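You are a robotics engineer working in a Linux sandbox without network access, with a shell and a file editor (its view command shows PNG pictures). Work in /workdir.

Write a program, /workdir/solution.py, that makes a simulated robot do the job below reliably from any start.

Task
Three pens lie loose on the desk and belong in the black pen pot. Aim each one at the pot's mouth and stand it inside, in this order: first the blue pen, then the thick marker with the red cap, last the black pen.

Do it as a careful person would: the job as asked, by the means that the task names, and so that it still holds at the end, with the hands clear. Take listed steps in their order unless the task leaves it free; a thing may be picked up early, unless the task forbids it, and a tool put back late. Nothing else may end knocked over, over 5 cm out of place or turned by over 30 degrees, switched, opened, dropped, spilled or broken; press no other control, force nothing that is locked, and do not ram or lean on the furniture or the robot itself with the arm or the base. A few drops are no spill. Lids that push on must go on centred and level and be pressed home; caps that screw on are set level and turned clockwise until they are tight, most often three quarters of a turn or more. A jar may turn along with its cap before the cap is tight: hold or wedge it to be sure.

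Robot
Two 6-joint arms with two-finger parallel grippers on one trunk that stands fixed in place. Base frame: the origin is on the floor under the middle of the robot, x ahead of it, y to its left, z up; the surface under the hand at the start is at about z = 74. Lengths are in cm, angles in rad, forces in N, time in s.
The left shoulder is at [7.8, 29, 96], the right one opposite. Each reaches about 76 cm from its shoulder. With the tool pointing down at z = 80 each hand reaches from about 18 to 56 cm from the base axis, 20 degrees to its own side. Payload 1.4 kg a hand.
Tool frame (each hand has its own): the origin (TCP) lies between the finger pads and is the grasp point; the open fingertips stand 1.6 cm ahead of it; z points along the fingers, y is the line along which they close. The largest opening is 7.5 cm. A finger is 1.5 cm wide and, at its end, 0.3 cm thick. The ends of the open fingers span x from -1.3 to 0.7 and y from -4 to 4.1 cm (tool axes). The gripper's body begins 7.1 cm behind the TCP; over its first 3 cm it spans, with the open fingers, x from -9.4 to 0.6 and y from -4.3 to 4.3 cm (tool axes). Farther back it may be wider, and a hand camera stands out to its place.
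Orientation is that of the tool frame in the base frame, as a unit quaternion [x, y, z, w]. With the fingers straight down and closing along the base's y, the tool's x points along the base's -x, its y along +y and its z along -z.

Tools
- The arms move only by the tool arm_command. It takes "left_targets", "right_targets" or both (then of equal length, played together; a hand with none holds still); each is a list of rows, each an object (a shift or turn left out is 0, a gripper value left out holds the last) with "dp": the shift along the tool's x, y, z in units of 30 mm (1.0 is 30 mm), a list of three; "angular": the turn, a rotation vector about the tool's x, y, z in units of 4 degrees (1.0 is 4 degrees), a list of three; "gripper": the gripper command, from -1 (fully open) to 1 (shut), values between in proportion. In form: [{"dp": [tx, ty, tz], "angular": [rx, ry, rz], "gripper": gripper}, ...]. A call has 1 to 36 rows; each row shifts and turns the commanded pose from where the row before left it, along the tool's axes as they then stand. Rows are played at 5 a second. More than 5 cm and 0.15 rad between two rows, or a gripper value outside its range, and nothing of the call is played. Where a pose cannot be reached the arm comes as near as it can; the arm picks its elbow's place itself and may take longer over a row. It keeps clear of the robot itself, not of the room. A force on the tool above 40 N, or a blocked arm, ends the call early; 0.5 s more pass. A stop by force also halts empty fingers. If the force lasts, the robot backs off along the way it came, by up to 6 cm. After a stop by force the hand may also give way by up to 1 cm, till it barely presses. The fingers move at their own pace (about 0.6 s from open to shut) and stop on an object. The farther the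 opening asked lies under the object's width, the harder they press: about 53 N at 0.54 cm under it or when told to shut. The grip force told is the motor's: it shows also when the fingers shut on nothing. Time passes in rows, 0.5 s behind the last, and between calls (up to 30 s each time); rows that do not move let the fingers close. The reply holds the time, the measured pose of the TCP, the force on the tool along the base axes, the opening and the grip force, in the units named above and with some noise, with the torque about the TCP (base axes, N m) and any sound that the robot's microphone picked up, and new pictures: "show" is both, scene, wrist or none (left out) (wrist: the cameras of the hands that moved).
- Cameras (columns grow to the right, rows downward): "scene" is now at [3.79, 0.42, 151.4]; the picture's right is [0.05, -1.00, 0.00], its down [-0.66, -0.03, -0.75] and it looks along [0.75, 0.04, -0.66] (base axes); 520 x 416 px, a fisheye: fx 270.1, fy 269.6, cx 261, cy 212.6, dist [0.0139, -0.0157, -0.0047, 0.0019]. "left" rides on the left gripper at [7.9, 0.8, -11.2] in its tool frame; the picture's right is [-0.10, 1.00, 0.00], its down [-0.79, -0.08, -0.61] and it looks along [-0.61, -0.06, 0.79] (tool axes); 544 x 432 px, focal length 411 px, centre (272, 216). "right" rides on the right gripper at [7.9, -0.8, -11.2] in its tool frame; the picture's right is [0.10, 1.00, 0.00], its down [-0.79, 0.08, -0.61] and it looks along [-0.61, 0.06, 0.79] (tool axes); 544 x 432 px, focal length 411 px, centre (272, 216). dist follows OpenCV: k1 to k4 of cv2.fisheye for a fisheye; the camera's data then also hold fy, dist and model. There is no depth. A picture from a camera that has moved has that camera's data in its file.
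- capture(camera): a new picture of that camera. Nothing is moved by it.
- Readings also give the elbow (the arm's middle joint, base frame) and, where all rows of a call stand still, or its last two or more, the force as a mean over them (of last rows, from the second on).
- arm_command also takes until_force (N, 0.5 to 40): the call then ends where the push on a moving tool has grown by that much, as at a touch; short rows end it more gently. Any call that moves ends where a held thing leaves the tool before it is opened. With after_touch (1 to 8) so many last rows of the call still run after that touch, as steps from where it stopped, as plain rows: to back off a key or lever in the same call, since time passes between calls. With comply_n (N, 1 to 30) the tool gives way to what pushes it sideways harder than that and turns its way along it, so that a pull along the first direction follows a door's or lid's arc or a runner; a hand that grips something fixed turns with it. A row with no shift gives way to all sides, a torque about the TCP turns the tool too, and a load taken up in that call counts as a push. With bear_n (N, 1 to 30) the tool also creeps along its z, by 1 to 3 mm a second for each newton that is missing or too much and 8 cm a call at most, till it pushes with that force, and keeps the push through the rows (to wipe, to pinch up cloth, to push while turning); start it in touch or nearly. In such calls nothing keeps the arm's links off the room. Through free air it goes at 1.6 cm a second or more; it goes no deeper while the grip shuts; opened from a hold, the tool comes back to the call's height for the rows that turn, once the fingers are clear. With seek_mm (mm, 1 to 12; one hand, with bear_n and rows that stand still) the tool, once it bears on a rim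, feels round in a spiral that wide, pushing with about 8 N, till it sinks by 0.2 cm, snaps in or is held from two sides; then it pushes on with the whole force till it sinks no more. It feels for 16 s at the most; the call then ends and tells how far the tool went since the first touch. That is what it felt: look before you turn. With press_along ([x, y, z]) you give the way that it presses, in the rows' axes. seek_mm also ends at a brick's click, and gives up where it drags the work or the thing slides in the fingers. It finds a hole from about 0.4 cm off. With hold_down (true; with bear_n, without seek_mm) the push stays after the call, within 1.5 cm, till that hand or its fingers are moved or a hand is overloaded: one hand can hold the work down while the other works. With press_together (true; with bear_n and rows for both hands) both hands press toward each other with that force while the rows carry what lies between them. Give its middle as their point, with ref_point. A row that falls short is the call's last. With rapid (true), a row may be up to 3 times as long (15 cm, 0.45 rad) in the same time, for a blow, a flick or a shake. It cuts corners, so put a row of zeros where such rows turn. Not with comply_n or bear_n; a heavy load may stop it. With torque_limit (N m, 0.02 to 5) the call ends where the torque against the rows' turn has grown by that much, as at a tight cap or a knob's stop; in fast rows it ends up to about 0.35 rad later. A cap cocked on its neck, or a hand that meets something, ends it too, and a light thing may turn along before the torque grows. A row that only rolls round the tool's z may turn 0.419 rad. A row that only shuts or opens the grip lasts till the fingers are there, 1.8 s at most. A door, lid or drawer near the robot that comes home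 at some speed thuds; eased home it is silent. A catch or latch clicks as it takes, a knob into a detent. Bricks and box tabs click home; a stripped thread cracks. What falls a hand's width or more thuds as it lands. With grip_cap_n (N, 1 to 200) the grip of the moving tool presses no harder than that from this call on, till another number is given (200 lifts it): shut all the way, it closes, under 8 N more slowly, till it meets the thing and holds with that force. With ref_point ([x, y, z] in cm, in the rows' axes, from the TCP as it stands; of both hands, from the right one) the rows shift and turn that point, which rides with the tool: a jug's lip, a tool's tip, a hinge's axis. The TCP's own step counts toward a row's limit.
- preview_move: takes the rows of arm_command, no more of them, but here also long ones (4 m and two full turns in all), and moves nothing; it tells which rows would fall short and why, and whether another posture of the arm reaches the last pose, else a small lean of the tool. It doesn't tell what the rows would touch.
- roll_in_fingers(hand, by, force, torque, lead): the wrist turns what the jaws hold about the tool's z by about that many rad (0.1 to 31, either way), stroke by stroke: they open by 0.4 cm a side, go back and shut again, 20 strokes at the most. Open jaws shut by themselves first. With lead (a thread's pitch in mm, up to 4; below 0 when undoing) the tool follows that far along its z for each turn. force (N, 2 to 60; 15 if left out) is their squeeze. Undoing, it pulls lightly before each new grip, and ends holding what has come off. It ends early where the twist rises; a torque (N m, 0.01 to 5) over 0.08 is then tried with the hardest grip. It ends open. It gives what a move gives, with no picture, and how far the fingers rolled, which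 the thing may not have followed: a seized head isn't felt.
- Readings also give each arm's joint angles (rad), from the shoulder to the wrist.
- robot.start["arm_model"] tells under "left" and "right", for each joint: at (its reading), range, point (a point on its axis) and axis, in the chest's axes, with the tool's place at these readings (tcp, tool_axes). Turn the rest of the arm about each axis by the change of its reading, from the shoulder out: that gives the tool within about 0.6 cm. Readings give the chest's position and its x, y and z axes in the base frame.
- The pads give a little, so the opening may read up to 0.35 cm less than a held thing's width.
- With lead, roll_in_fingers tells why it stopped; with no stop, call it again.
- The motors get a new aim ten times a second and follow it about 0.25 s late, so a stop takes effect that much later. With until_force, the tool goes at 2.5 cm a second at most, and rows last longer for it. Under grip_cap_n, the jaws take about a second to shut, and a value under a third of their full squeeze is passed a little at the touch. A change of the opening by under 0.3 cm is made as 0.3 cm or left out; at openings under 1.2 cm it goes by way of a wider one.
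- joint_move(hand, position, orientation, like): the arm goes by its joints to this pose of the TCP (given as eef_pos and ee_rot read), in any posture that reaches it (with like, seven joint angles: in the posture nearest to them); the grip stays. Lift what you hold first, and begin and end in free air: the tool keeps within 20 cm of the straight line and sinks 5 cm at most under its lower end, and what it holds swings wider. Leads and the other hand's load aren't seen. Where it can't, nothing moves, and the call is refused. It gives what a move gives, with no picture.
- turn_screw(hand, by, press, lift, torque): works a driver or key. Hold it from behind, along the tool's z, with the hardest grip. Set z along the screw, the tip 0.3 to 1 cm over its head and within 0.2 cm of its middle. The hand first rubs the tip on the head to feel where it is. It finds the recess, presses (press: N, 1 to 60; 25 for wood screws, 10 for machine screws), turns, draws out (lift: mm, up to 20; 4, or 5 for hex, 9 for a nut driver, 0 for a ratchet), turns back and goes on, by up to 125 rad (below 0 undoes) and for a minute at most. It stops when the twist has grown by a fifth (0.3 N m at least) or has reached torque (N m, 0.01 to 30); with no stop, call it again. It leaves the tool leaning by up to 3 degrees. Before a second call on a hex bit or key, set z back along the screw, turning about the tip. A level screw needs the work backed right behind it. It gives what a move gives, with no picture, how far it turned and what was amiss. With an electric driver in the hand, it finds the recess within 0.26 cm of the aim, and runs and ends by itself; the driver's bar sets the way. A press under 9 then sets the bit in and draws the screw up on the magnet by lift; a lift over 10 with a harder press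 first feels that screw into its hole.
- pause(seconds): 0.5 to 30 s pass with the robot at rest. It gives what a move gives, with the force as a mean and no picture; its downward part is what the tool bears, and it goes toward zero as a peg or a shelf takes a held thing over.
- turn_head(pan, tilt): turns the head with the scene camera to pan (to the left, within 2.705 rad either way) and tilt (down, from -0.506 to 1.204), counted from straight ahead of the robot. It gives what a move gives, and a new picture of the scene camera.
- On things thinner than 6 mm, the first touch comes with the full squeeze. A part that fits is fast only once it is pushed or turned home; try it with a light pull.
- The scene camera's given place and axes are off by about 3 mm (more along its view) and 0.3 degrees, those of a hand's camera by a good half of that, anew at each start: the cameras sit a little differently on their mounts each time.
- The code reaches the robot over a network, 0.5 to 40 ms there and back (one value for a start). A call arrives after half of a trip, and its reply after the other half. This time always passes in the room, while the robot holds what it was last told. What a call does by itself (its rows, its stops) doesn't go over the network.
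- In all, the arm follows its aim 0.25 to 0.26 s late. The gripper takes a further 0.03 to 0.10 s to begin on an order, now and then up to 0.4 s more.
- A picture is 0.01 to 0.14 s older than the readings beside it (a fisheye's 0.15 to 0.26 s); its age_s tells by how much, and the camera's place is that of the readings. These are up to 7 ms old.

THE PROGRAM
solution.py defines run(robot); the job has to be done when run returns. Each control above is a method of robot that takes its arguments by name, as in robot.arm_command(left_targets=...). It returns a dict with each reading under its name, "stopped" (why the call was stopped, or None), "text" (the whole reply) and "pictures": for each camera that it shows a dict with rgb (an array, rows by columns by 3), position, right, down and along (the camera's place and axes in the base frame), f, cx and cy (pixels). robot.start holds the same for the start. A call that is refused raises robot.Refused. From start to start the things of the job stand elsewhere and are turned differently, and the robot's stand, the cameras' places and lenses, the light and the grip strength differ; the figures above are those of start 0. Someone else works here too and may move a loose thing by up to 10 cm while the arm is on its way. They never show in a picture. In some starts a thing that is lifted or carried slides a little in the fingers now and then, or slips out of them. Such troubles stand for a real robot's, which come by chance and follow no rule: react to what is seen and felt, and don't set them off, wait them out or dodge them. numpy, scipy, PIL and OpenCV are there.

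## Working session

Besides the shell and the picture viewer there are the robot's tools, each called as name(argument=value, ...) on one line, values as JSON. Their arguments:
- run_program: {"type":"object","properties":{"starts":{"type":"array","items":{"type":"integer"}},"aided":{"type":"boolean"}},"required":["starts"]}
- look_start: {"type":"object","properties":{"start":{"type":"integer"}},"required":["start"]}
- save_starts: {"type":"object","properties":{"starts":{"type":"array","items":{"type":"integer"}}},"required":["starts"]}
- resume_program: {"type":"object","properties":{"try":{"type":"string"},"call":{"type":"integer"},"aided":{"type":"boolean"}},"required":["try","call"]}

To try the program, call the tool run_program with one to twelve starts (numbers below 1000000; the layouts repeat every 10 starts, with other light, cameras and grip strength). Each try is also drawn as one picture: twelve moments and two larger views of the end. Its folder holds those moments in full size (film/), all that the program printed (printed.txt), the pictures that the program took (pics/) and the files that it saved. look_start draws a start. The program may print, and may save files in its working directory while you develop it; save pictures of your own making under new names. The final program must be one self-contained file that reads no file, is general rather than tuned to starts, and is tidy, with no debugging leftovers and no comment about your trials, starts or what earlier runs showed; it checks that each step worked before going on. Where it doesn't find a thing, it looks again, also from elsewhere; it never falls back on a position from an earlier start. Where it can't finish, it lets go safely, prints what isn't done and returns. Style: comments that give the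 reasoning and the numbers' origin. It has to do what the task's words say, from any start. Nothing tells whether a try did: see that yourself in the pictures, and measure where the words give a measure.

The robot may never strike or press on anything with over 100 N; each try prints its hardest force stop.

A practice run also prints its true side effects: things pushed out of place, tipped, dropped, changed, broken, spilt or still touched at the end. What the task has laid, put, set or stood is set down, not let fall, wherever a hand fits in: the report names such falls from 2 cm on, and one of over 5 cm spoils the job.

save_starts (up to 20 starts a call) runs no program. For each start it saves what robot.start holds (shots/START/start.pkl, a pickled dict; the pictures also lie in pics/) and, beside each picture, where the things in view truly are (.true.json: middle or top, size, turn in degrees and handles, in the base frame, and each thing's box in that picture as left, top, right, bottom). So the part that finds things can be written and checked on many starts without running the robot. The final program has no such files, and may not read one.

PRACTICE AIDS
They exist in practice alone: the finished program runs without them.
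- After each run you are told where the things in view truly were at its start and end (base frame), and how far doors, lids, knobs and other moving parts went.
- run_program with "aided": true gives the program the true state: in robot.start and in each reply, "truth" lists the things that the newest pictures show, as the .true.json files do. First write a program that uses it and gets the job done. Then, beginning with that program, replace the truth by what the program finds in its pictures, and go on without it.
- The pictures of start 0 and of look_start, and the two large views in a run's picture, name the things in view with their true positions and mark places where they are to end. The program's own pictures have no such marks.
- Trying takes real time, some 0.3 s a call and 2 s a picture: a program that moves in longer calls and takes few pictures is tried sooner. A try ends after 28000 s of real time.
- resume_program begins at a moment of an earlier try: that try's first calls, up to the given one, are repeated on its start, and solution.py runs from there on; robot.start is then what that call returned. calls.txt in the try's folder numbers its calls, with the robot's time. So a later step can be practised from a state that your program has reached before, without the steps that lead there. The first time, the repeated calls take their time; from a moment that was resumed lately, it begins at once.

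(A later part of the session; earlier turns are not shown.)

View /workdir/dev/m_a.png

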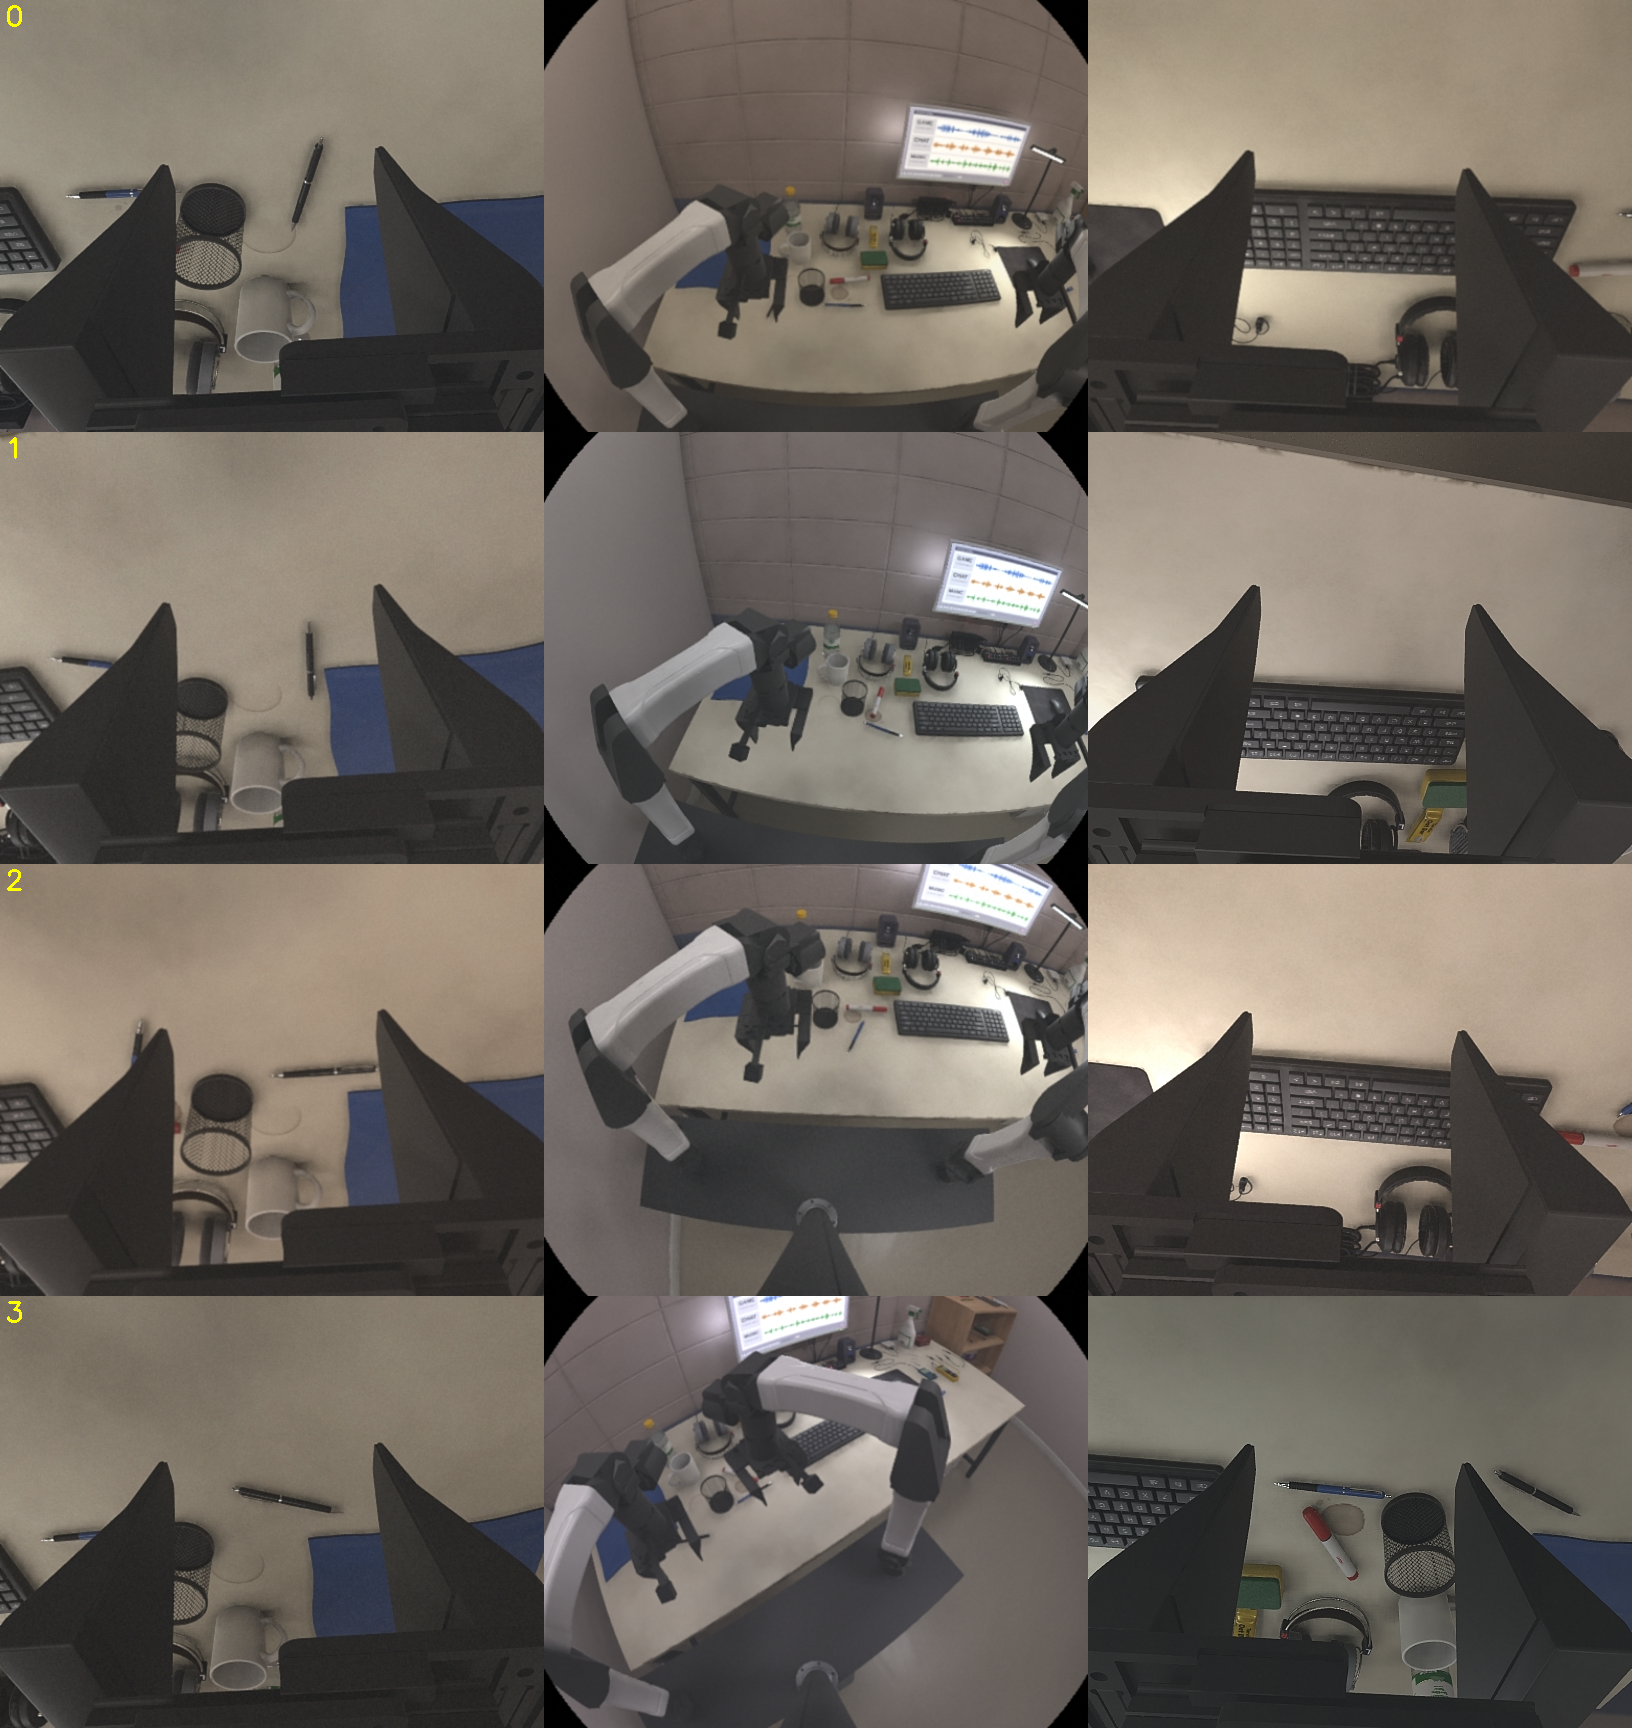

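View /workdir/dev/m_b.png

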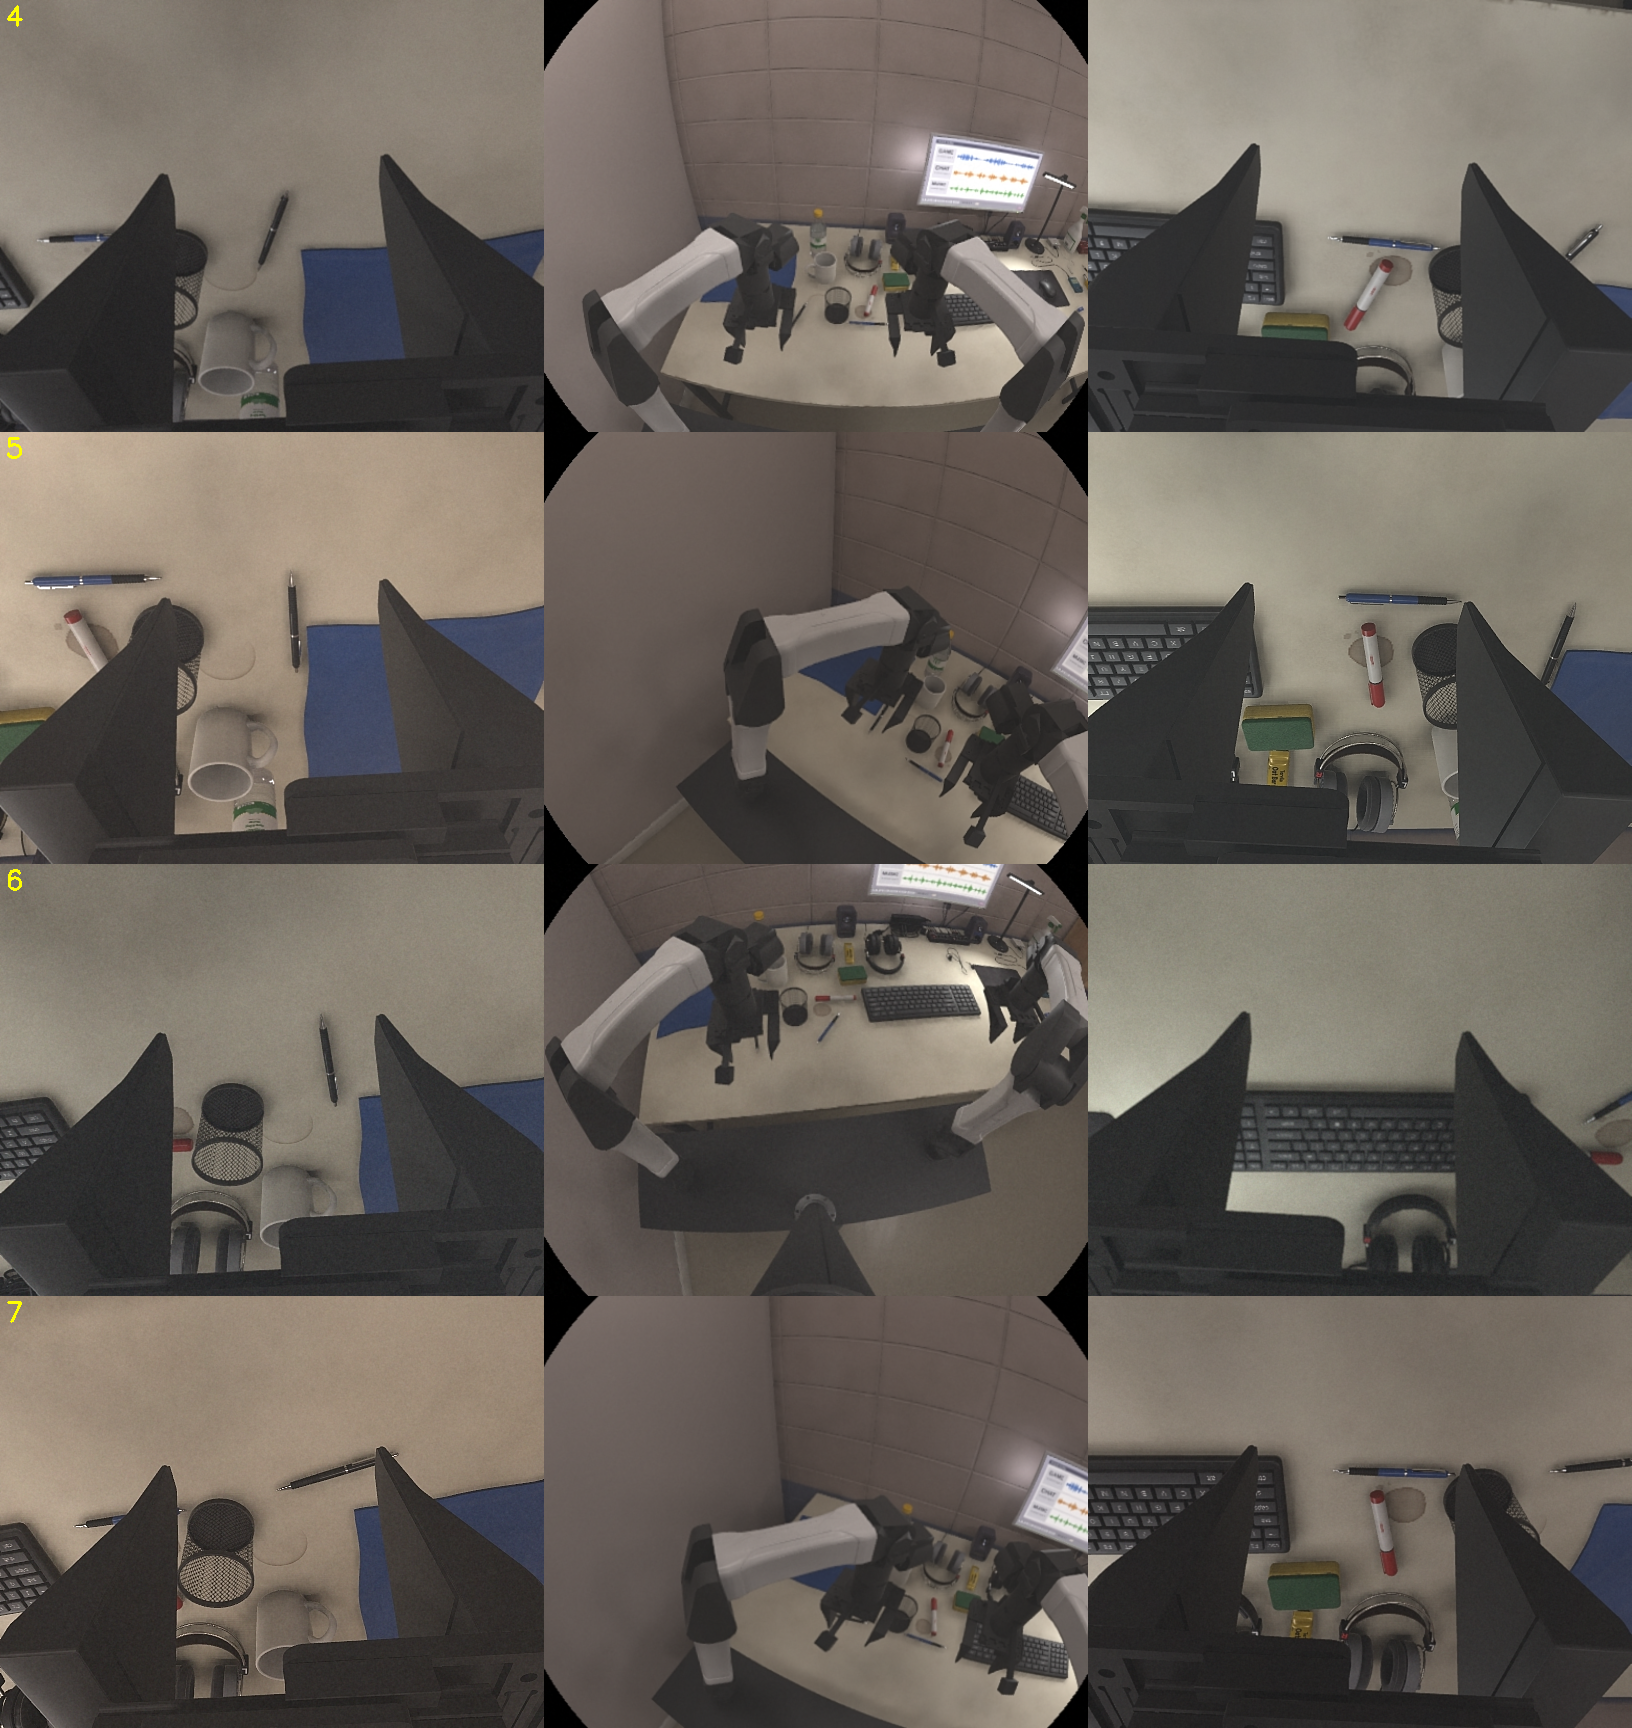

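View /workdir/dev/m_c.png

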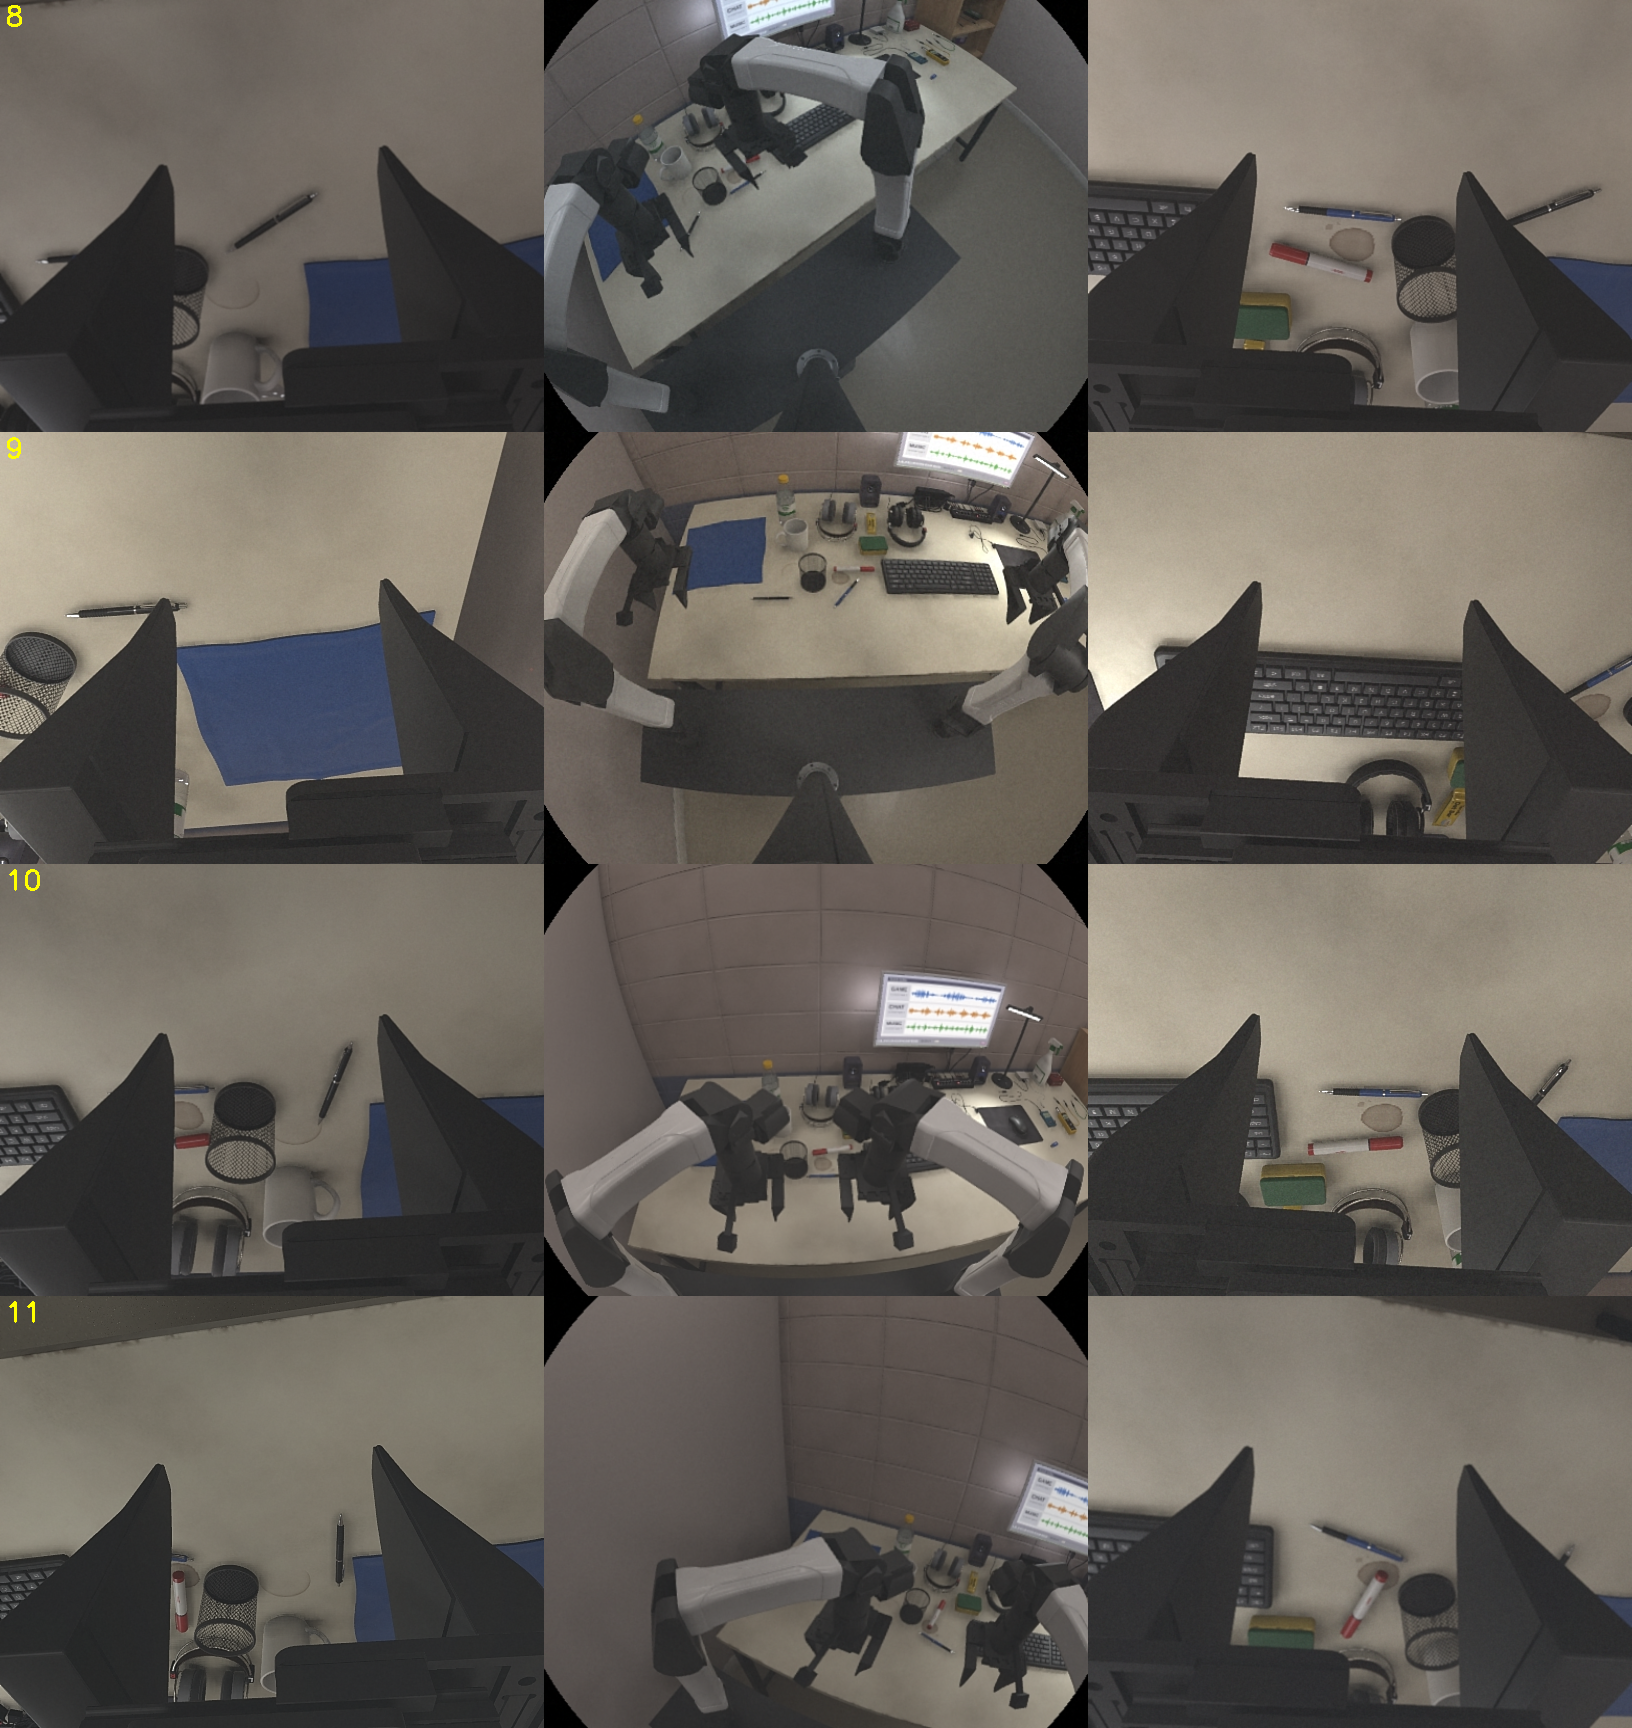

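```bash
cd /workdir; cat > dev/e1.py <<'E'
import pickle,json,numpy as np
from scipy.spatial.transform import Rotation as Rot
from scipy.optimize import least_squares
np.set_printoptions(precision=2,suppress=True,linewidth=160)
def proj(p,R,pos,X):
    Y=(X-pos)@R
    if p.get('model')=='fisheye':
        r=np.hypot(Y[:,0],Y[:,1]); th=np.arctan2(r,Y[:,2]); k=p['dist']
        td=th*(1+k[0]*th**2+k[1]*th**4+k[2]*th**6+k[3]*th**8)
        return np.c_[p['cx']+p['f']*td*Y[:,0]/r,p['cy']+p['fy']*td*Y[:,1]/r]
    return np.c_[p['cx']+p['f']*Y[:,0]/Y[:,2],p['cy']+p['f']*Y[:,1]/Y[:,2]]
def pts(t):
    c=np.array(t['centre']);
    if t['name']=='pen pot':
        a=np.linspace(0,6.28,60); return np.vstack([np.c_[c[0]+4*np.cos(a),c[1]+4*np.sin(a),0*a+z] for z in (74,83.8)])
    y=np.radians(t['yaw']); u=np.array([np.cos(y),np.sin(y),0]); v=np.array([-u[1],u[0],0]); s=np.array(t['size'])/2
    if t['name']=='keyboard':
        return np.array([c+a*s[0]*u+b*s[1]*v+[0,0,k*s[2]] for a in(-1,1) for b in(-1,1) for k in(-1,0.3)])
    r=s[2]
    return np.array([c+a*(s[0]-(1.5 if t['name']=='pen' else 0.1))*u+r*np.cos(b)*v+[0,0,r*np.sin(b)] for a in(-1,1) for b in np.linspace(0,6.28,12)]+[c+s[0]*u,c-s[0]*u])
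for s in range(20):
    d=pickle.load(open(f'shots/{s}/start.pkl','rb'))
    for c in ('scene','left','right'):
        p=d['pictures'][c]; R=np.c_[p['right'],p['down'],p['along']]; H,W=p['rgb'].shape[:2]
        T=[t for t in json.load(open(f'shots/{s}/pics/000_{c}.true.json'))['things'] if 'box' in t and 'size' in t and t['name']!='mug' and t['box'][0]>0 and t['box'][2]<W and t['box'][1]>0 and t['box'][3]<H]
        if len(T)<3: continue
        def res(x):
            R2=Rot.from_rotvec(np.radians(x[:3])).as_matrix()@R
            o=[]
            for t in T:
                uv=proj(p,R2,p['position']+x[3:],pts(t)); o+=list(np.r_[uv.min(0),uv.max(0)]-t['box'])
            return np.r_[o,x[3:]*0.7]
        r=least_squares(res,np.zeros(6),loss='soft_l1')
        extra=''
        if c!='scene':
            Rt=Rot.from_quat(d[c+'_ee_rot']).as_matrix(); extra=str((p['position']-d[c+'_eef_pos'])@Rt)+str(p['along']@Rt)
        print(s,c,len(T),'rot',r.x[:3],'pos',r.x[3:],'rms %.1f'%np.sqrt(np.mean(r.fun[:-3]**2)),'f',p['f'],extra)
for s in (0,1,5):
    d=pickle.load(open(f'shots/{s}/start.pkl','rb'))
    for h in ('left','right'):
        m=d['arm_model'][h]; P=np.array(m['point']); A=np.array(m['axis']); Rt=np.array(m['tool_axes']).T
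        print(h,P[0],np.linalg.norm(np.diff(P,axis=0),axis=1),(P[6]-m['tcp'])@Rt,(P[5]-m['tcp'])@Rt,(P[4]-m['tcp'])@Rt,A[6]@Rt)
E
python3 dev/e1.py
```

```text
0 scene 4 rot [ 0.63 -0.19 -0.28] pos [-0.05 -0.05 -0.32] rms 0.6 f 270.1 
0 left 3 rot [ 1.32 -1.11  3.39] pos [-0.15 -2.74  1.1 ] rms 1.6 f 411.2 [  7.79   0.69 -11.22][-0.61 -0.06  0.79]
1 scene 3 rot [-1.   -0.06  1.1 ] pos [ 0.37  0.09 -1.09] rms 0.7 f 270.1 
1 left 3 rot [-0.59 -2.72 -2.27] pos [-0.93 -0.16  0.18] rms 13.8 f 411.2 [  7.82   0.72 -11.17][-0.61 -0.06  0.79]
2 scene 4 rot [-0.01 -0.2  -0.47] pos [0.19 0.37 0.09] rms 0.6 f 270.1 
2 left 4 rot [-2.16 -3.91  0.19] pos [-1.34  1.45 -0.7 ] rms 23.7 f 411.2 [  7.99   0.73 -11.23][-0.61 -0.06  0.79]
3 scene 4 rot [ 1.11  0.19 -0.77] pos [-0.48 -0.2   0.82] rms 1.7 f 270.1 
3 left 3 rot [ 2.52 -1.53  0.28] pos [-0.52 -0.14 -0.37] rms 18.2 f 411.2 [  7.87   0.68 -11.21][-0.61 -0.06  0.79]
3 right 4 rot [ 0.13 -2.97  1.66] pos [-0.69  0.82 -0.25] rms 0.9 f 411.2 [  7.88  -0.76 -11.28][-0.61  0.06  0.79]
4 scene 4 rot [-0.69  0.24  1.17] pos [-0.63  0.27  0.82] rms 1.1 f 270.1 
4 left 3 rot [ 1.25 -0.68  2.95] pos [-0.35 -1.99  0.39] rms 16.3 f 411.2 [  7.81   0.87 -11.22][-0.61 -0.06  0.79]
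4 right 4 rot [-3.43  1.93 -1.1 ] pos [-0.4   0.96 -0.21] rms 17.3 f 411.2 [  7.95  -0.73 -11.31][-0.61  0.06  0.79]
5 scene 4 rot [ 0.57 -0.78 -0.44] pos [ 0.14 -0.12 -1.56] rms 2.0 f 270.1 
5 left 4 rot [ 4.73 -1.17  5.6 ] pos [-1.87 -1.69 -0.58] rms 9.5 f 411.2 [  7.97   0.71 -11.2 ][-0.61 -0.06  0.79]
5 right 4 rot [ 2.62 -2.75 -2.03] pos [-1.14  0.6  -0.52] rms 9.8 f 411.2 [  7.85  -0.78 -11.31][-0.61  0.06  0.79]
6 scene 4 rot [ 0.31 -0.17 -1.26] pos [0.18 0.08 0.16] rms 2.4 f 270.1 
6 left 3 rot [-2.62 -1.04 -2.53] pos [ 0.08  2.12 -0.13] rms 20.4 f 411.2 [  8.04   0.75 -11.21][-0.61 -0.06  0.79]
7 scene 4 rot [ 0.73 -0.54  0.32] pos [-0.03 -0.39 -0.01] rms 3.3 f 270.1 
7 left 4 rot [ 2.42  0.29 -3.47] pos [-0.1   0.74 -0.16] rms 20.9 f 411.2 [  7.76   0.88 -11.22][-0.61 -0.06  0.79]
7 right 3 rot [ 3.82  0.06 -2.21] pos [-0.37 -1.65  0.41] rms 8.7 f 411.2 [  7.96  -0.77 -11.32][-0.61  0.06  0.79]
8 scene 4 rot [-0.07 -0.27 -0.08] pos [ 0.16  0.12 -1.  ] rms 0.6 f 270.1 
8 left 3 rot [2.78 1.43 1.29] pos [-0.51 -0.75 -0.13] rms 23.5 f 411.2 [  7.76   0.79 -11.24][-0.61 -0.06  0.79]
8 right 4 rot [-1.32  2.77 -0.07] pos [-0.13  0.54  0.21] rms 7.9 f 411.2 [  7.87  -0.73 -11.34][-0.61  0.06  0.79]
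9 scene 5 rot [-0.53  0.95  0.86] pos [ 1.27 -0.07  0.45] rms 1.6 f 270.1 
10 scene 3 rot [ 0.29 -0.13 -0.09] pos [ 0.12 -0.38 -0.32] rms 3.5 f 270.1 
10 left 4 rot [-2.03 -2.64  1.96] pos [-0.57  0.23 -1.2 ] rms 13.7 f 411.2 [  7.88   0.69 -11.23][-0.61 -0.06  0.79]
10 right 4 rot [ 2.72 -3.71 -2.56] pos [-2.2   1.92 -1.34] rms 13.1 f 411.2 [  7.88  -0.75 -11.32][-0.61  0.06  0.79]
11 scene 3 rot [-1.02  0.03  0.95] pos [ 1.47 -0.1  -2.25] rms 2.2 f 270.1 
11 left 4 rot [-2.09 -1.58 -2.69] pos [-0.58  0.77  0.67] rms 20.0 f 411.2 [  7.92   0.96 -11.19][-0.61 -0.06  0.79]
11 right 4 rot [0.38 3.   3.21] pos [ 0.19 -0.45  0.1 ] rms 15.0 f 411.2 [  7.93  -0.78 -11.33][-0.61  0.06  0.79]
12 scene 4 rot [-0.7   0.1  -0.35] pos [ 0.05  0.66 -0.26] rms 0.9 f 270.1 
12 left 4 rot [-2.44 -3.5  -0.33] pos [-1.2   1.6  -0.99] rms 23.7 f 411.2 [  7.92   0.67 -11.19][-0.61 -0.06  0.79]
13 scene 4 rot [ 0.54 -0.14 -0.11] pos [ 0.46 -0.15 -0.14] rms 0.9 f 270.1 
13 right 4 rot [-0.36 -3.53  1.51] pos [-1.32  0.92 -0.46] rms 6.4 f 411.2 [  7.84  -0.75 -11.3 ][-0.61  0.06  0.79]
14 scene 3 rot [-0.6  -0.01  0.73] pos [ 0.94  0.19 -1.48] rms 1.4 f 270.1 
15 scene 3 rot [ 0.92  0.06 -0.36] pos [ 0.08 -0.17 -0.17] rms 0.5 f 270.1 
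15 left 4 rot [ 5.78 -1.89  6.15] pos [-3.28 -2.44 -0.62] rms 9.7 f 411.2 [  7.84   0.63 -11.2 ][-0.61 -0.06  0.79]
15 right 4 rot [ 2.   -2.29 -2.39] pos [-1.14  1.02  0.02] rms 8.5 f 411.2 [  7.85  -0.77 -11.28][-0.61  0.06  0.79]
16 scene 3 rot [-1.38 -0.23  1.06] pos [-0.2   0.17 -0.21] rms 0.8 f 270.1 
16 left 3 rot [-2.6  -0.93 -3.09] pos [-0.15  2.25 -0.08] rms 22.1 f 411.2 [  7.85   0.68 -11.19][-0.61 -0.06  0.79]
16 right 4 rot [-0.33  1.07 -1.59] pos [ 0.34 -0.07  0.46] rms 16.6 f 411.2 [  7.85  -0.74 -11.34][-0.61  0.06  0.79]
17 scene 5 rot [-0.43  0.08  0.99] pos [ 0.66 -1.   -0.56] rms 3.9 f 270.1 
17 left 3 rot [ 6.06 -1.13 -2.09] pos [-2.71 -1.89  0.78] rms 15.3 f 411.2 [  7.8    0.71 -11.21][-0.61 -0.06  0.79]
18 scene 4 rot [-1.    0.12  0.98] pos [ 0.17 -0.01 -0.54] rms 2.6 f 270.1 
18 left 3 rot [3.18 1.45 1.06] pos [-0.57 -1.1  -0.12] rms 20.8 f 411.2 [  8.     0.77 -11.23][-0.61 -0.06  0.79]
18 right 4 rot [-0.97  2.35 -0.12] pos [-0.12  0.49 -0.12] rms 12.2 f 411.2 [  7.88  -0.82 -11.32][-0.61  0.06  0.79]
19 scene 4 rot [ 0.95 -0.26 -0.04] pos [-0.   -0.71 -0.6 ] rms 0.4 f 270.1 
19 left 3 rot [-5.77 -1.87 -3.1 ] pos [-0.46  4.97  1.66] rms 19.1 f 411.2 [  7.74   0.77 -11.21][-0.61 -0.06  0.79]
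left [ 6.   30.   -4.09] [ 4.55  0.   26.4  25.22  8.39  5.3 ] [ -4.4   0.  -13.1] [ -7.86  -1.9  -16.63] [ -4.41   0.03 -24.03] [-0. -0. -1.]
right [  6.   -30.    -4.09] [ 4.55  0.   26.4  25.22  8.39  5.29] [ -4.4   0.  -13.1] [ -7.8   -2.01 -16.63] [ -4.39  -0.01 -24.03] [-0.  0.  1.]
left [ 6.   30.   -4.09] [ 4.55  0.   26.4  25.22  8.39  5.3 ] [ -4.4   0.  -13.1] [ -7.86  -1.88 -16.63] [ -4.39  -0.01 -24.03] [ 0. -0. -1.]
right [  6.   -30.    -4.09] [ 4.56  0.   26.4  25.23  8.38  5.3 ] [ -4.4    0.01 -13.09] [ -7.65  -2.25 -16.63] [ -4.37  -0.06 -24.02] [-0.  0.  1.]
left [ 6.   30.   -4.09] [ 4.55  0.   26.4  25.23  8.39  5.29] [ -4.4   0.  -13.1] [ -7.91  -1.8  -16.62] [ -4.41   0.02 -24.02] [ 0.  0. -1.]
right [  6.   -30.    -4.09] [ 4.56  0.   26.4  25.22  8.39  5.29] [ -4.4  -0.  -13.1] [ -7.38   2.58 -16.63] [ -4.36   0.03 -24.03] [-0.  0.  1.]
```

```bash
cd /workdir; cat > dev/kin.py <<'E'
import numpy as np, cv2, pickle
from scipy.spatial.transform import Rotation as Rot
np.set_printoptions(precision=2,suppress=True,linewidth=170)
SIDE={'right':1.0,'left':-1.0}
LO=np.array([-2.583,-1.536,0.035,-1.536,0.035,-2.059]); HI=np.array([3.019,2.059,3.054,1.536,3.107,2.059])
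L0,L1,L2,L3=2.0,26.4,25.22,7.4; BEND=np.arctan2(6,24.5); WT=np.array([4.4,0,16.63])
def rx(a): c,s=np.cos(a),np.sin(a); return np.array([[1,0,0],[0,c,-s],[0,s,c]])
def ry(a): c,s=np.cos(a),np.sin(a); return np.array([[c,0,s],[0,1,0],[-s,0,c]])
def rz(a): c,s=np.cos(a),np.sin(a); return np.array([[c,-s,0],[s,c,0],[0,0,1]])
def fk(h,q):
    s=SIDE[h]; B=rz(s*q[0]); p=np.array([6,-30*s,96.])+B@[L0,0,0]
    p=p+B@ry(q[1])@[0,0,L1]; p=p+B@ry(q[1]+q[2]-BEND)@[0,0,L2]
    R=B@ry(q[1]+q[2]+q[3]); p=p+R@[0,0,L3]
    R=R@rx(s*(q[4]-np.pi/2))@rz(s*q[5]); return p+R@WT,R
def ik(h,p,R):
    s=SIDE[h]; w=p-R@WT-[6,-30*s,96.]; a=np.arctan2(w[1],w[0]); M=rz(-a)@R
    pitch=np.arctan2(M[0,2],M[2,2])%(2*np.pi); yaw=-np.arcsin(M[1,2]); roll=np.arctan2(M[1,0],M[1,1])
    r=np.hypot(w[0],w[1])-L0-L3*np.sin(pitch); z=w[2]-L3*np.cos(pitch)
    c=(r*r+z*z-L1*L1-L2*L2)/(2*L1*L2)
    if abs(c)>1: return None
    e=np.arccos(c); q1=np.arctan2(r,z)-np.arctan2(L2*np.sin(e),L1+L2*np.cos(e))
    return np.array([s*a,q1,e+BEND,pitch-q1-e-BEND,s*yaw+np.pi/2,s*roll])
def ok(q,m=0.03): return q is not None and np.all(q>LO+m) and np.all(q<HI-m)
def joints(r,h): return np.array(r[h+'_joint angles'])[[0,1,3,4,5,6]]
def pose(r,h): return np.array(r[h+'_eef_pos']),Rot.from_quat(r[h+'_ee_rot']).as_matrix()
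DOWN=ry(np.pi)
def rotv(R): return Rot.from_matrix(R).as_rotvec()
def proj(p,X,R=None,pos=None):
    R=np.c_[p['right'],p['down'],p['along']] if R is None else R; pos=p['position'] if pos is None else pos
    Y=(np.atleast_2d(X)-pos)@R
    if p.get('model')=='fisheye':
        r=np.hypot(Y[:,0],Y[:,1])+1e-9; th=np.arctan2(r,Y[:,2]); k=p['dist']
        td=th*(1+k[0]*th**2+k[1]*th**4+k[2]*th**6+k[3]*th**8)
        return np.c_[p['cx']+p['f']*td*Y[:,0]/r,p['cy']+p['fy']*td*Y[:,1]/r]
    return np.c_[p['cx']+p['f']*Y[:,0]/Y[:,2],p['cy']+p['f']*Y[:,1]/Y[:,2]]
E
cat > dev/drv.py <<'E'
class D:
    def __init__(s,robot):
        s.r=robot; s.last=robot.start; s.cmd={h:pose(s.last,h) for h in SIDE}; s.log=[]
    def rows(s,h,poses):
        p,R=s.cmd[h]; out=[]
        for p2,R2 in poses:
            out.append({'dp':(R.T@(p2-p)/3).tolist(),'angular':(np.degrees(rotv(R.T@R2))/4).tolist()}); p,R=p2,R2
        return out
    def rep(s,h,tag):
        r=s.last; p,R=pose(r,h); qc=ik(h,*s.cmd[h])
        print(tag,'t %.1f'%r['t'],h,p,'err',p-s.cmd[h][0],np.degrees(rotv(R@s.cmd[h][1].T)),'dq',np.degrees(joints(r,h)-qc) if qc is not None else None,'F',r[h+'_contact_force'],r['stopped'] or '')
        s.log.append((tag,h,s.cmd[h],r))
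    def play(s,h,poses,tag='',g=None,**kw):
        rows=s.rows(h,poses)
        if g is not None: rows[0]['gripper']=g
        for i in range(0,len(rows),36): s.last=s.r.arm_command(**{h+'_targets':rows[i:i+36]},**kw)
        s.cmd[h]=poses[-1]; s.rep(h,tag)
    def jm(s,h,p,R,tag='',**kw):
        q0=ik(h,*s.cmd[h]); q1=ik(h,np.array(p,float),R)
        if not ok(q1): print('unreach',tag,p,q1); return False
        P=[fk(h,q0+(q1-q0)*t) for t in np.linspace(0,1,21)]
        n=int(max(max(np.linalg.norm(a[0]-b[0])/3.5,np.linalg.norm(rotv(a[1].T@b[1]))/.12) for a,b in zip(P,P[1:]))*20)+2
        s.play(h,[fk(h,q0+(q1-q0)*t) for t in np.linspace(0,1,n+1)[1:]]+[fk(h,q1)]*2,tag,**kw); return True
    def lin(s,h,d,n,tag='',**kw):
        p,R=s.cmd[h]; s.play(h,[(p+np.array(d)*t,R) for t in np.linspace(0,1,n+1)[1:]],tag,**kw)
    def save(s): pickle.dump(s.log,open('log.pkl','wb'))
E
cat > dev/x1.py <<'E'
def run(robot):
    d=D(robot); rad=np.radians
    try:
        for h in SIDE: print(fk(h,joints(d.last,h))[0]-d.last[h+'_eef_pos'], ik(h,*pose(d.last,h))-joints(d.last,h))
        d.jm('left',[28,32,100],DOWN,'park')
        d.last=robot.turn_head(pan=0.0,tilt=0.98); d.rep('left','head')
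        for i in range(3): d.lin('left',[0,0,0],2,'still')
        h='right'
        d.jm(h,[38,-20,85],DOWN,'free',show='both')
        for i in range(3): d.lin(h,[0,0,0],2,'still')
        print(d.last['text']); print(d.last.keys())
        for g in (0,0.4,0.73,1): d.lin(h,[0,0,0],1,'grip',g=g,show='wrist'); print(d.last[h+'_opening'],d.last[h+'_finger_force'])
        d.lin(h,[0,0,-6],4,'down',g=0.0)
        for i in range(12): d.lin(h,[0,0,-.5],1,'step')
        d.lin(h,[0,0,0],2,'contact',show='both')
        for i in range(8): d.lin(h,[0,0,.5],1,'up')
        d.lin(h,[0,0,4],3,'up')
        for i in range(5): d.lin(h,[0,.3,0],1,'side')
        for i in range(5): d.lin(h,[0,-.3,0],1,'side')
        d.lin(h,[0,0,-9],18,'until',until_force=6); print(d.last['text'])
        d.lin(h,[0,0,0],2,'still')
        d.lin(h,[0,0,8],4,'up')
        print(robot.preview_move(right_targets=[{'dp':[0,0,0]}]))
    finally: d.save()
E
cat dev/kin.py dev/drv.py dev/x1.py > solution.py
```

```text
(no output)
```

run_program(starts=[0], aided=true)

```text
start 0: the program ran to its end; ended at 48 s after 50 calls; force stops 0; side effects: none; picture: runs/002_start0/film.png
truly, at the start (base frame, cm): pen middle [50.5, -5.5, 74.5], turned -90.0 degrees; pen pot middle [54.0, 5.0, 78.9], turned -90.0 degrees; marker pen middle [60.6, -7.2, 74.9], turned 99.0 degrees; pen middle [51.1, 16.4, 74.5], turned -15.0 degrees; keyboard middle [56.5, -40.0, 75.3], turned -88.0 degrees
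truly, at the end (base frame, cm): pen middle [50.5, -5.5, 74.5], turned -90.0 degrees; pen pot middle [54.0, 5.0, 78.9], turned -90.0 degrees; marker pen middle [60.6, -7.2, 74.9], turned 99.0 degrees; pen middle [51.1, 16.4, 74.5], turned -15.0 degrees; keyboard middle [56.5, -40.0, 75.3], turned -88.0 degrees; sponge middle [68.8, -16.0, 75.6]; snack bar middle [81.5, -17.2, 75.0], turned -6.0 degrees; mug middle [70.0, 12.0, 78.7], turned 110.0 degrees
pose now lies on the row's line, as far along as the tool got
t: 45.4
left_eef_pos: [28.04, 32.1, 99.92]
left_ee_rot: [0.0, 1.0, 0.004, -0.003]
left_contact_force: [-0.2, -0.3, 0.4]
left_torque: [0.0, -0.03, -0.04]
left_opening: 7.5
left_finger_force: 0.2
left_joint angles: [-0.073, -0.019, 0.0, 1.77, 1.398, 1.58, -0.073]
left_elbow: [7.5, 30.11, 122.4]
right_eef_pos: [38.01, -19.87, 75.64]
right_ee_rot: [0.003, 1.0, 0.001, 0.0]
right_contact_force: [-1.9, -1.1, 0.5]
right_torque: [-0.03, 0.03, -0.04]
right_opening: 3.8
right_finger_force: 0.1
right_joint angles: [0.271, 0.691, 0.0, 1.841, 0.609, 1.569, 0.274]
right_elbow: [24.11, -25.0, 116.29]
right joints allow a turn about the tool's z of: [1.745, -2.443]
chest position: [0.0, 0.0, 95.99]
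chest axes: [[1.0, 0.0, 0.0], [0.0, 1.0, 0.0], [0.0, 0.0, 1.0]]
head pan, tilt: [0.0, 0.981]
stopped in row 14 (right hand): the force on the tool changed by as much as was asked; the commanded pose now lies on the row's line, as far along as the tool got
still t 46.3 right [ 38.   -19.88  75.64] err [0.   0.12 3.64] [0.11 0.   0.  ] dq [ 0.17 -5.54 -0.65  6.16  0.01  0.17] F [0.1, 0.9, -0.4] 
up t 47.7 right [ 37.73 -20.04  82.96] err [-0.27 -0.04  2.96] [-0.23  0.8   0.  ] dq [ 0.05 -3.02 -2.57  6.47  0.01  0.05] F [3.2, 1.1, -3.2] 
{'stopped': None, 'text': 'every row is in reach', 'every row is in reach': '', 'truth': [{'name': 'pen', 'centre': [50.5, -5.5, 74.5], 'size': [14.2, 1.2, 1.0], 'yaw': -90.0, 'tilt': 0, 'foot_top_z': [74.0, 75.0]}, {'name': 'pen pot', 'centre': [54.0, 5.0, 78.9], 'size': [8.0, 8.0, 9.8], 'yaw': -90.0, 'tilt': 0, 'foot_top_z': [74.0, 83.8]}, {'name': 'marker pen', 'centre': [60.6, -7.2, 74.9], 'size': [13.5, 2.0, 1.8], 'yaw': 99.0, 'tilt': 0, 'foot_top_z': [74.0, 75.8]}, {'name': 'pen', 'centre': [51.1, 16.4, 74.5], 'size': [14.2, 1.2, 1.0], 'yaw': -15.0, 'tilt': 0, 'foot_top_z': [74.0, 75.0]}, {'name': 'keyboard', 'centre': [56.5, -40.0, 75.3], 'size': [44.0, 13.5, 2.6], 'yaw': -88.0, 'tilt': 0, 'foot_top_z': [74.0, 76.6]}, {'name': 'sponge', 'centre': [68.8, -16.0, 75.6], 'corners': [[72.1, -20.3, 74.3], [71.5, -11.3, 74.3], [65.5, -11.8, 74.3], [66.1, -20.7, 75.7]], 'top_z': 77.2}, {'name': 'snack bar', 'centre': [81.5, -17.2, 75.0], 'size': [12.5, 3.4, 2.1], 'yaw': -6.0, 'tilt': 0, 'foot_top_z': [74.0, 76.1]}, {'name': 'mug', 'centre': [70.0, 12.0, 78.7], 'size': [11.6, 7.8, 9.5], 'yaw': 110.0, 'tilt': 0, 'foot_top_z': [74.0, 83.5], 'handles': [[68.2, 17.0, 79.5]]}], 'pictures': {}}
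```

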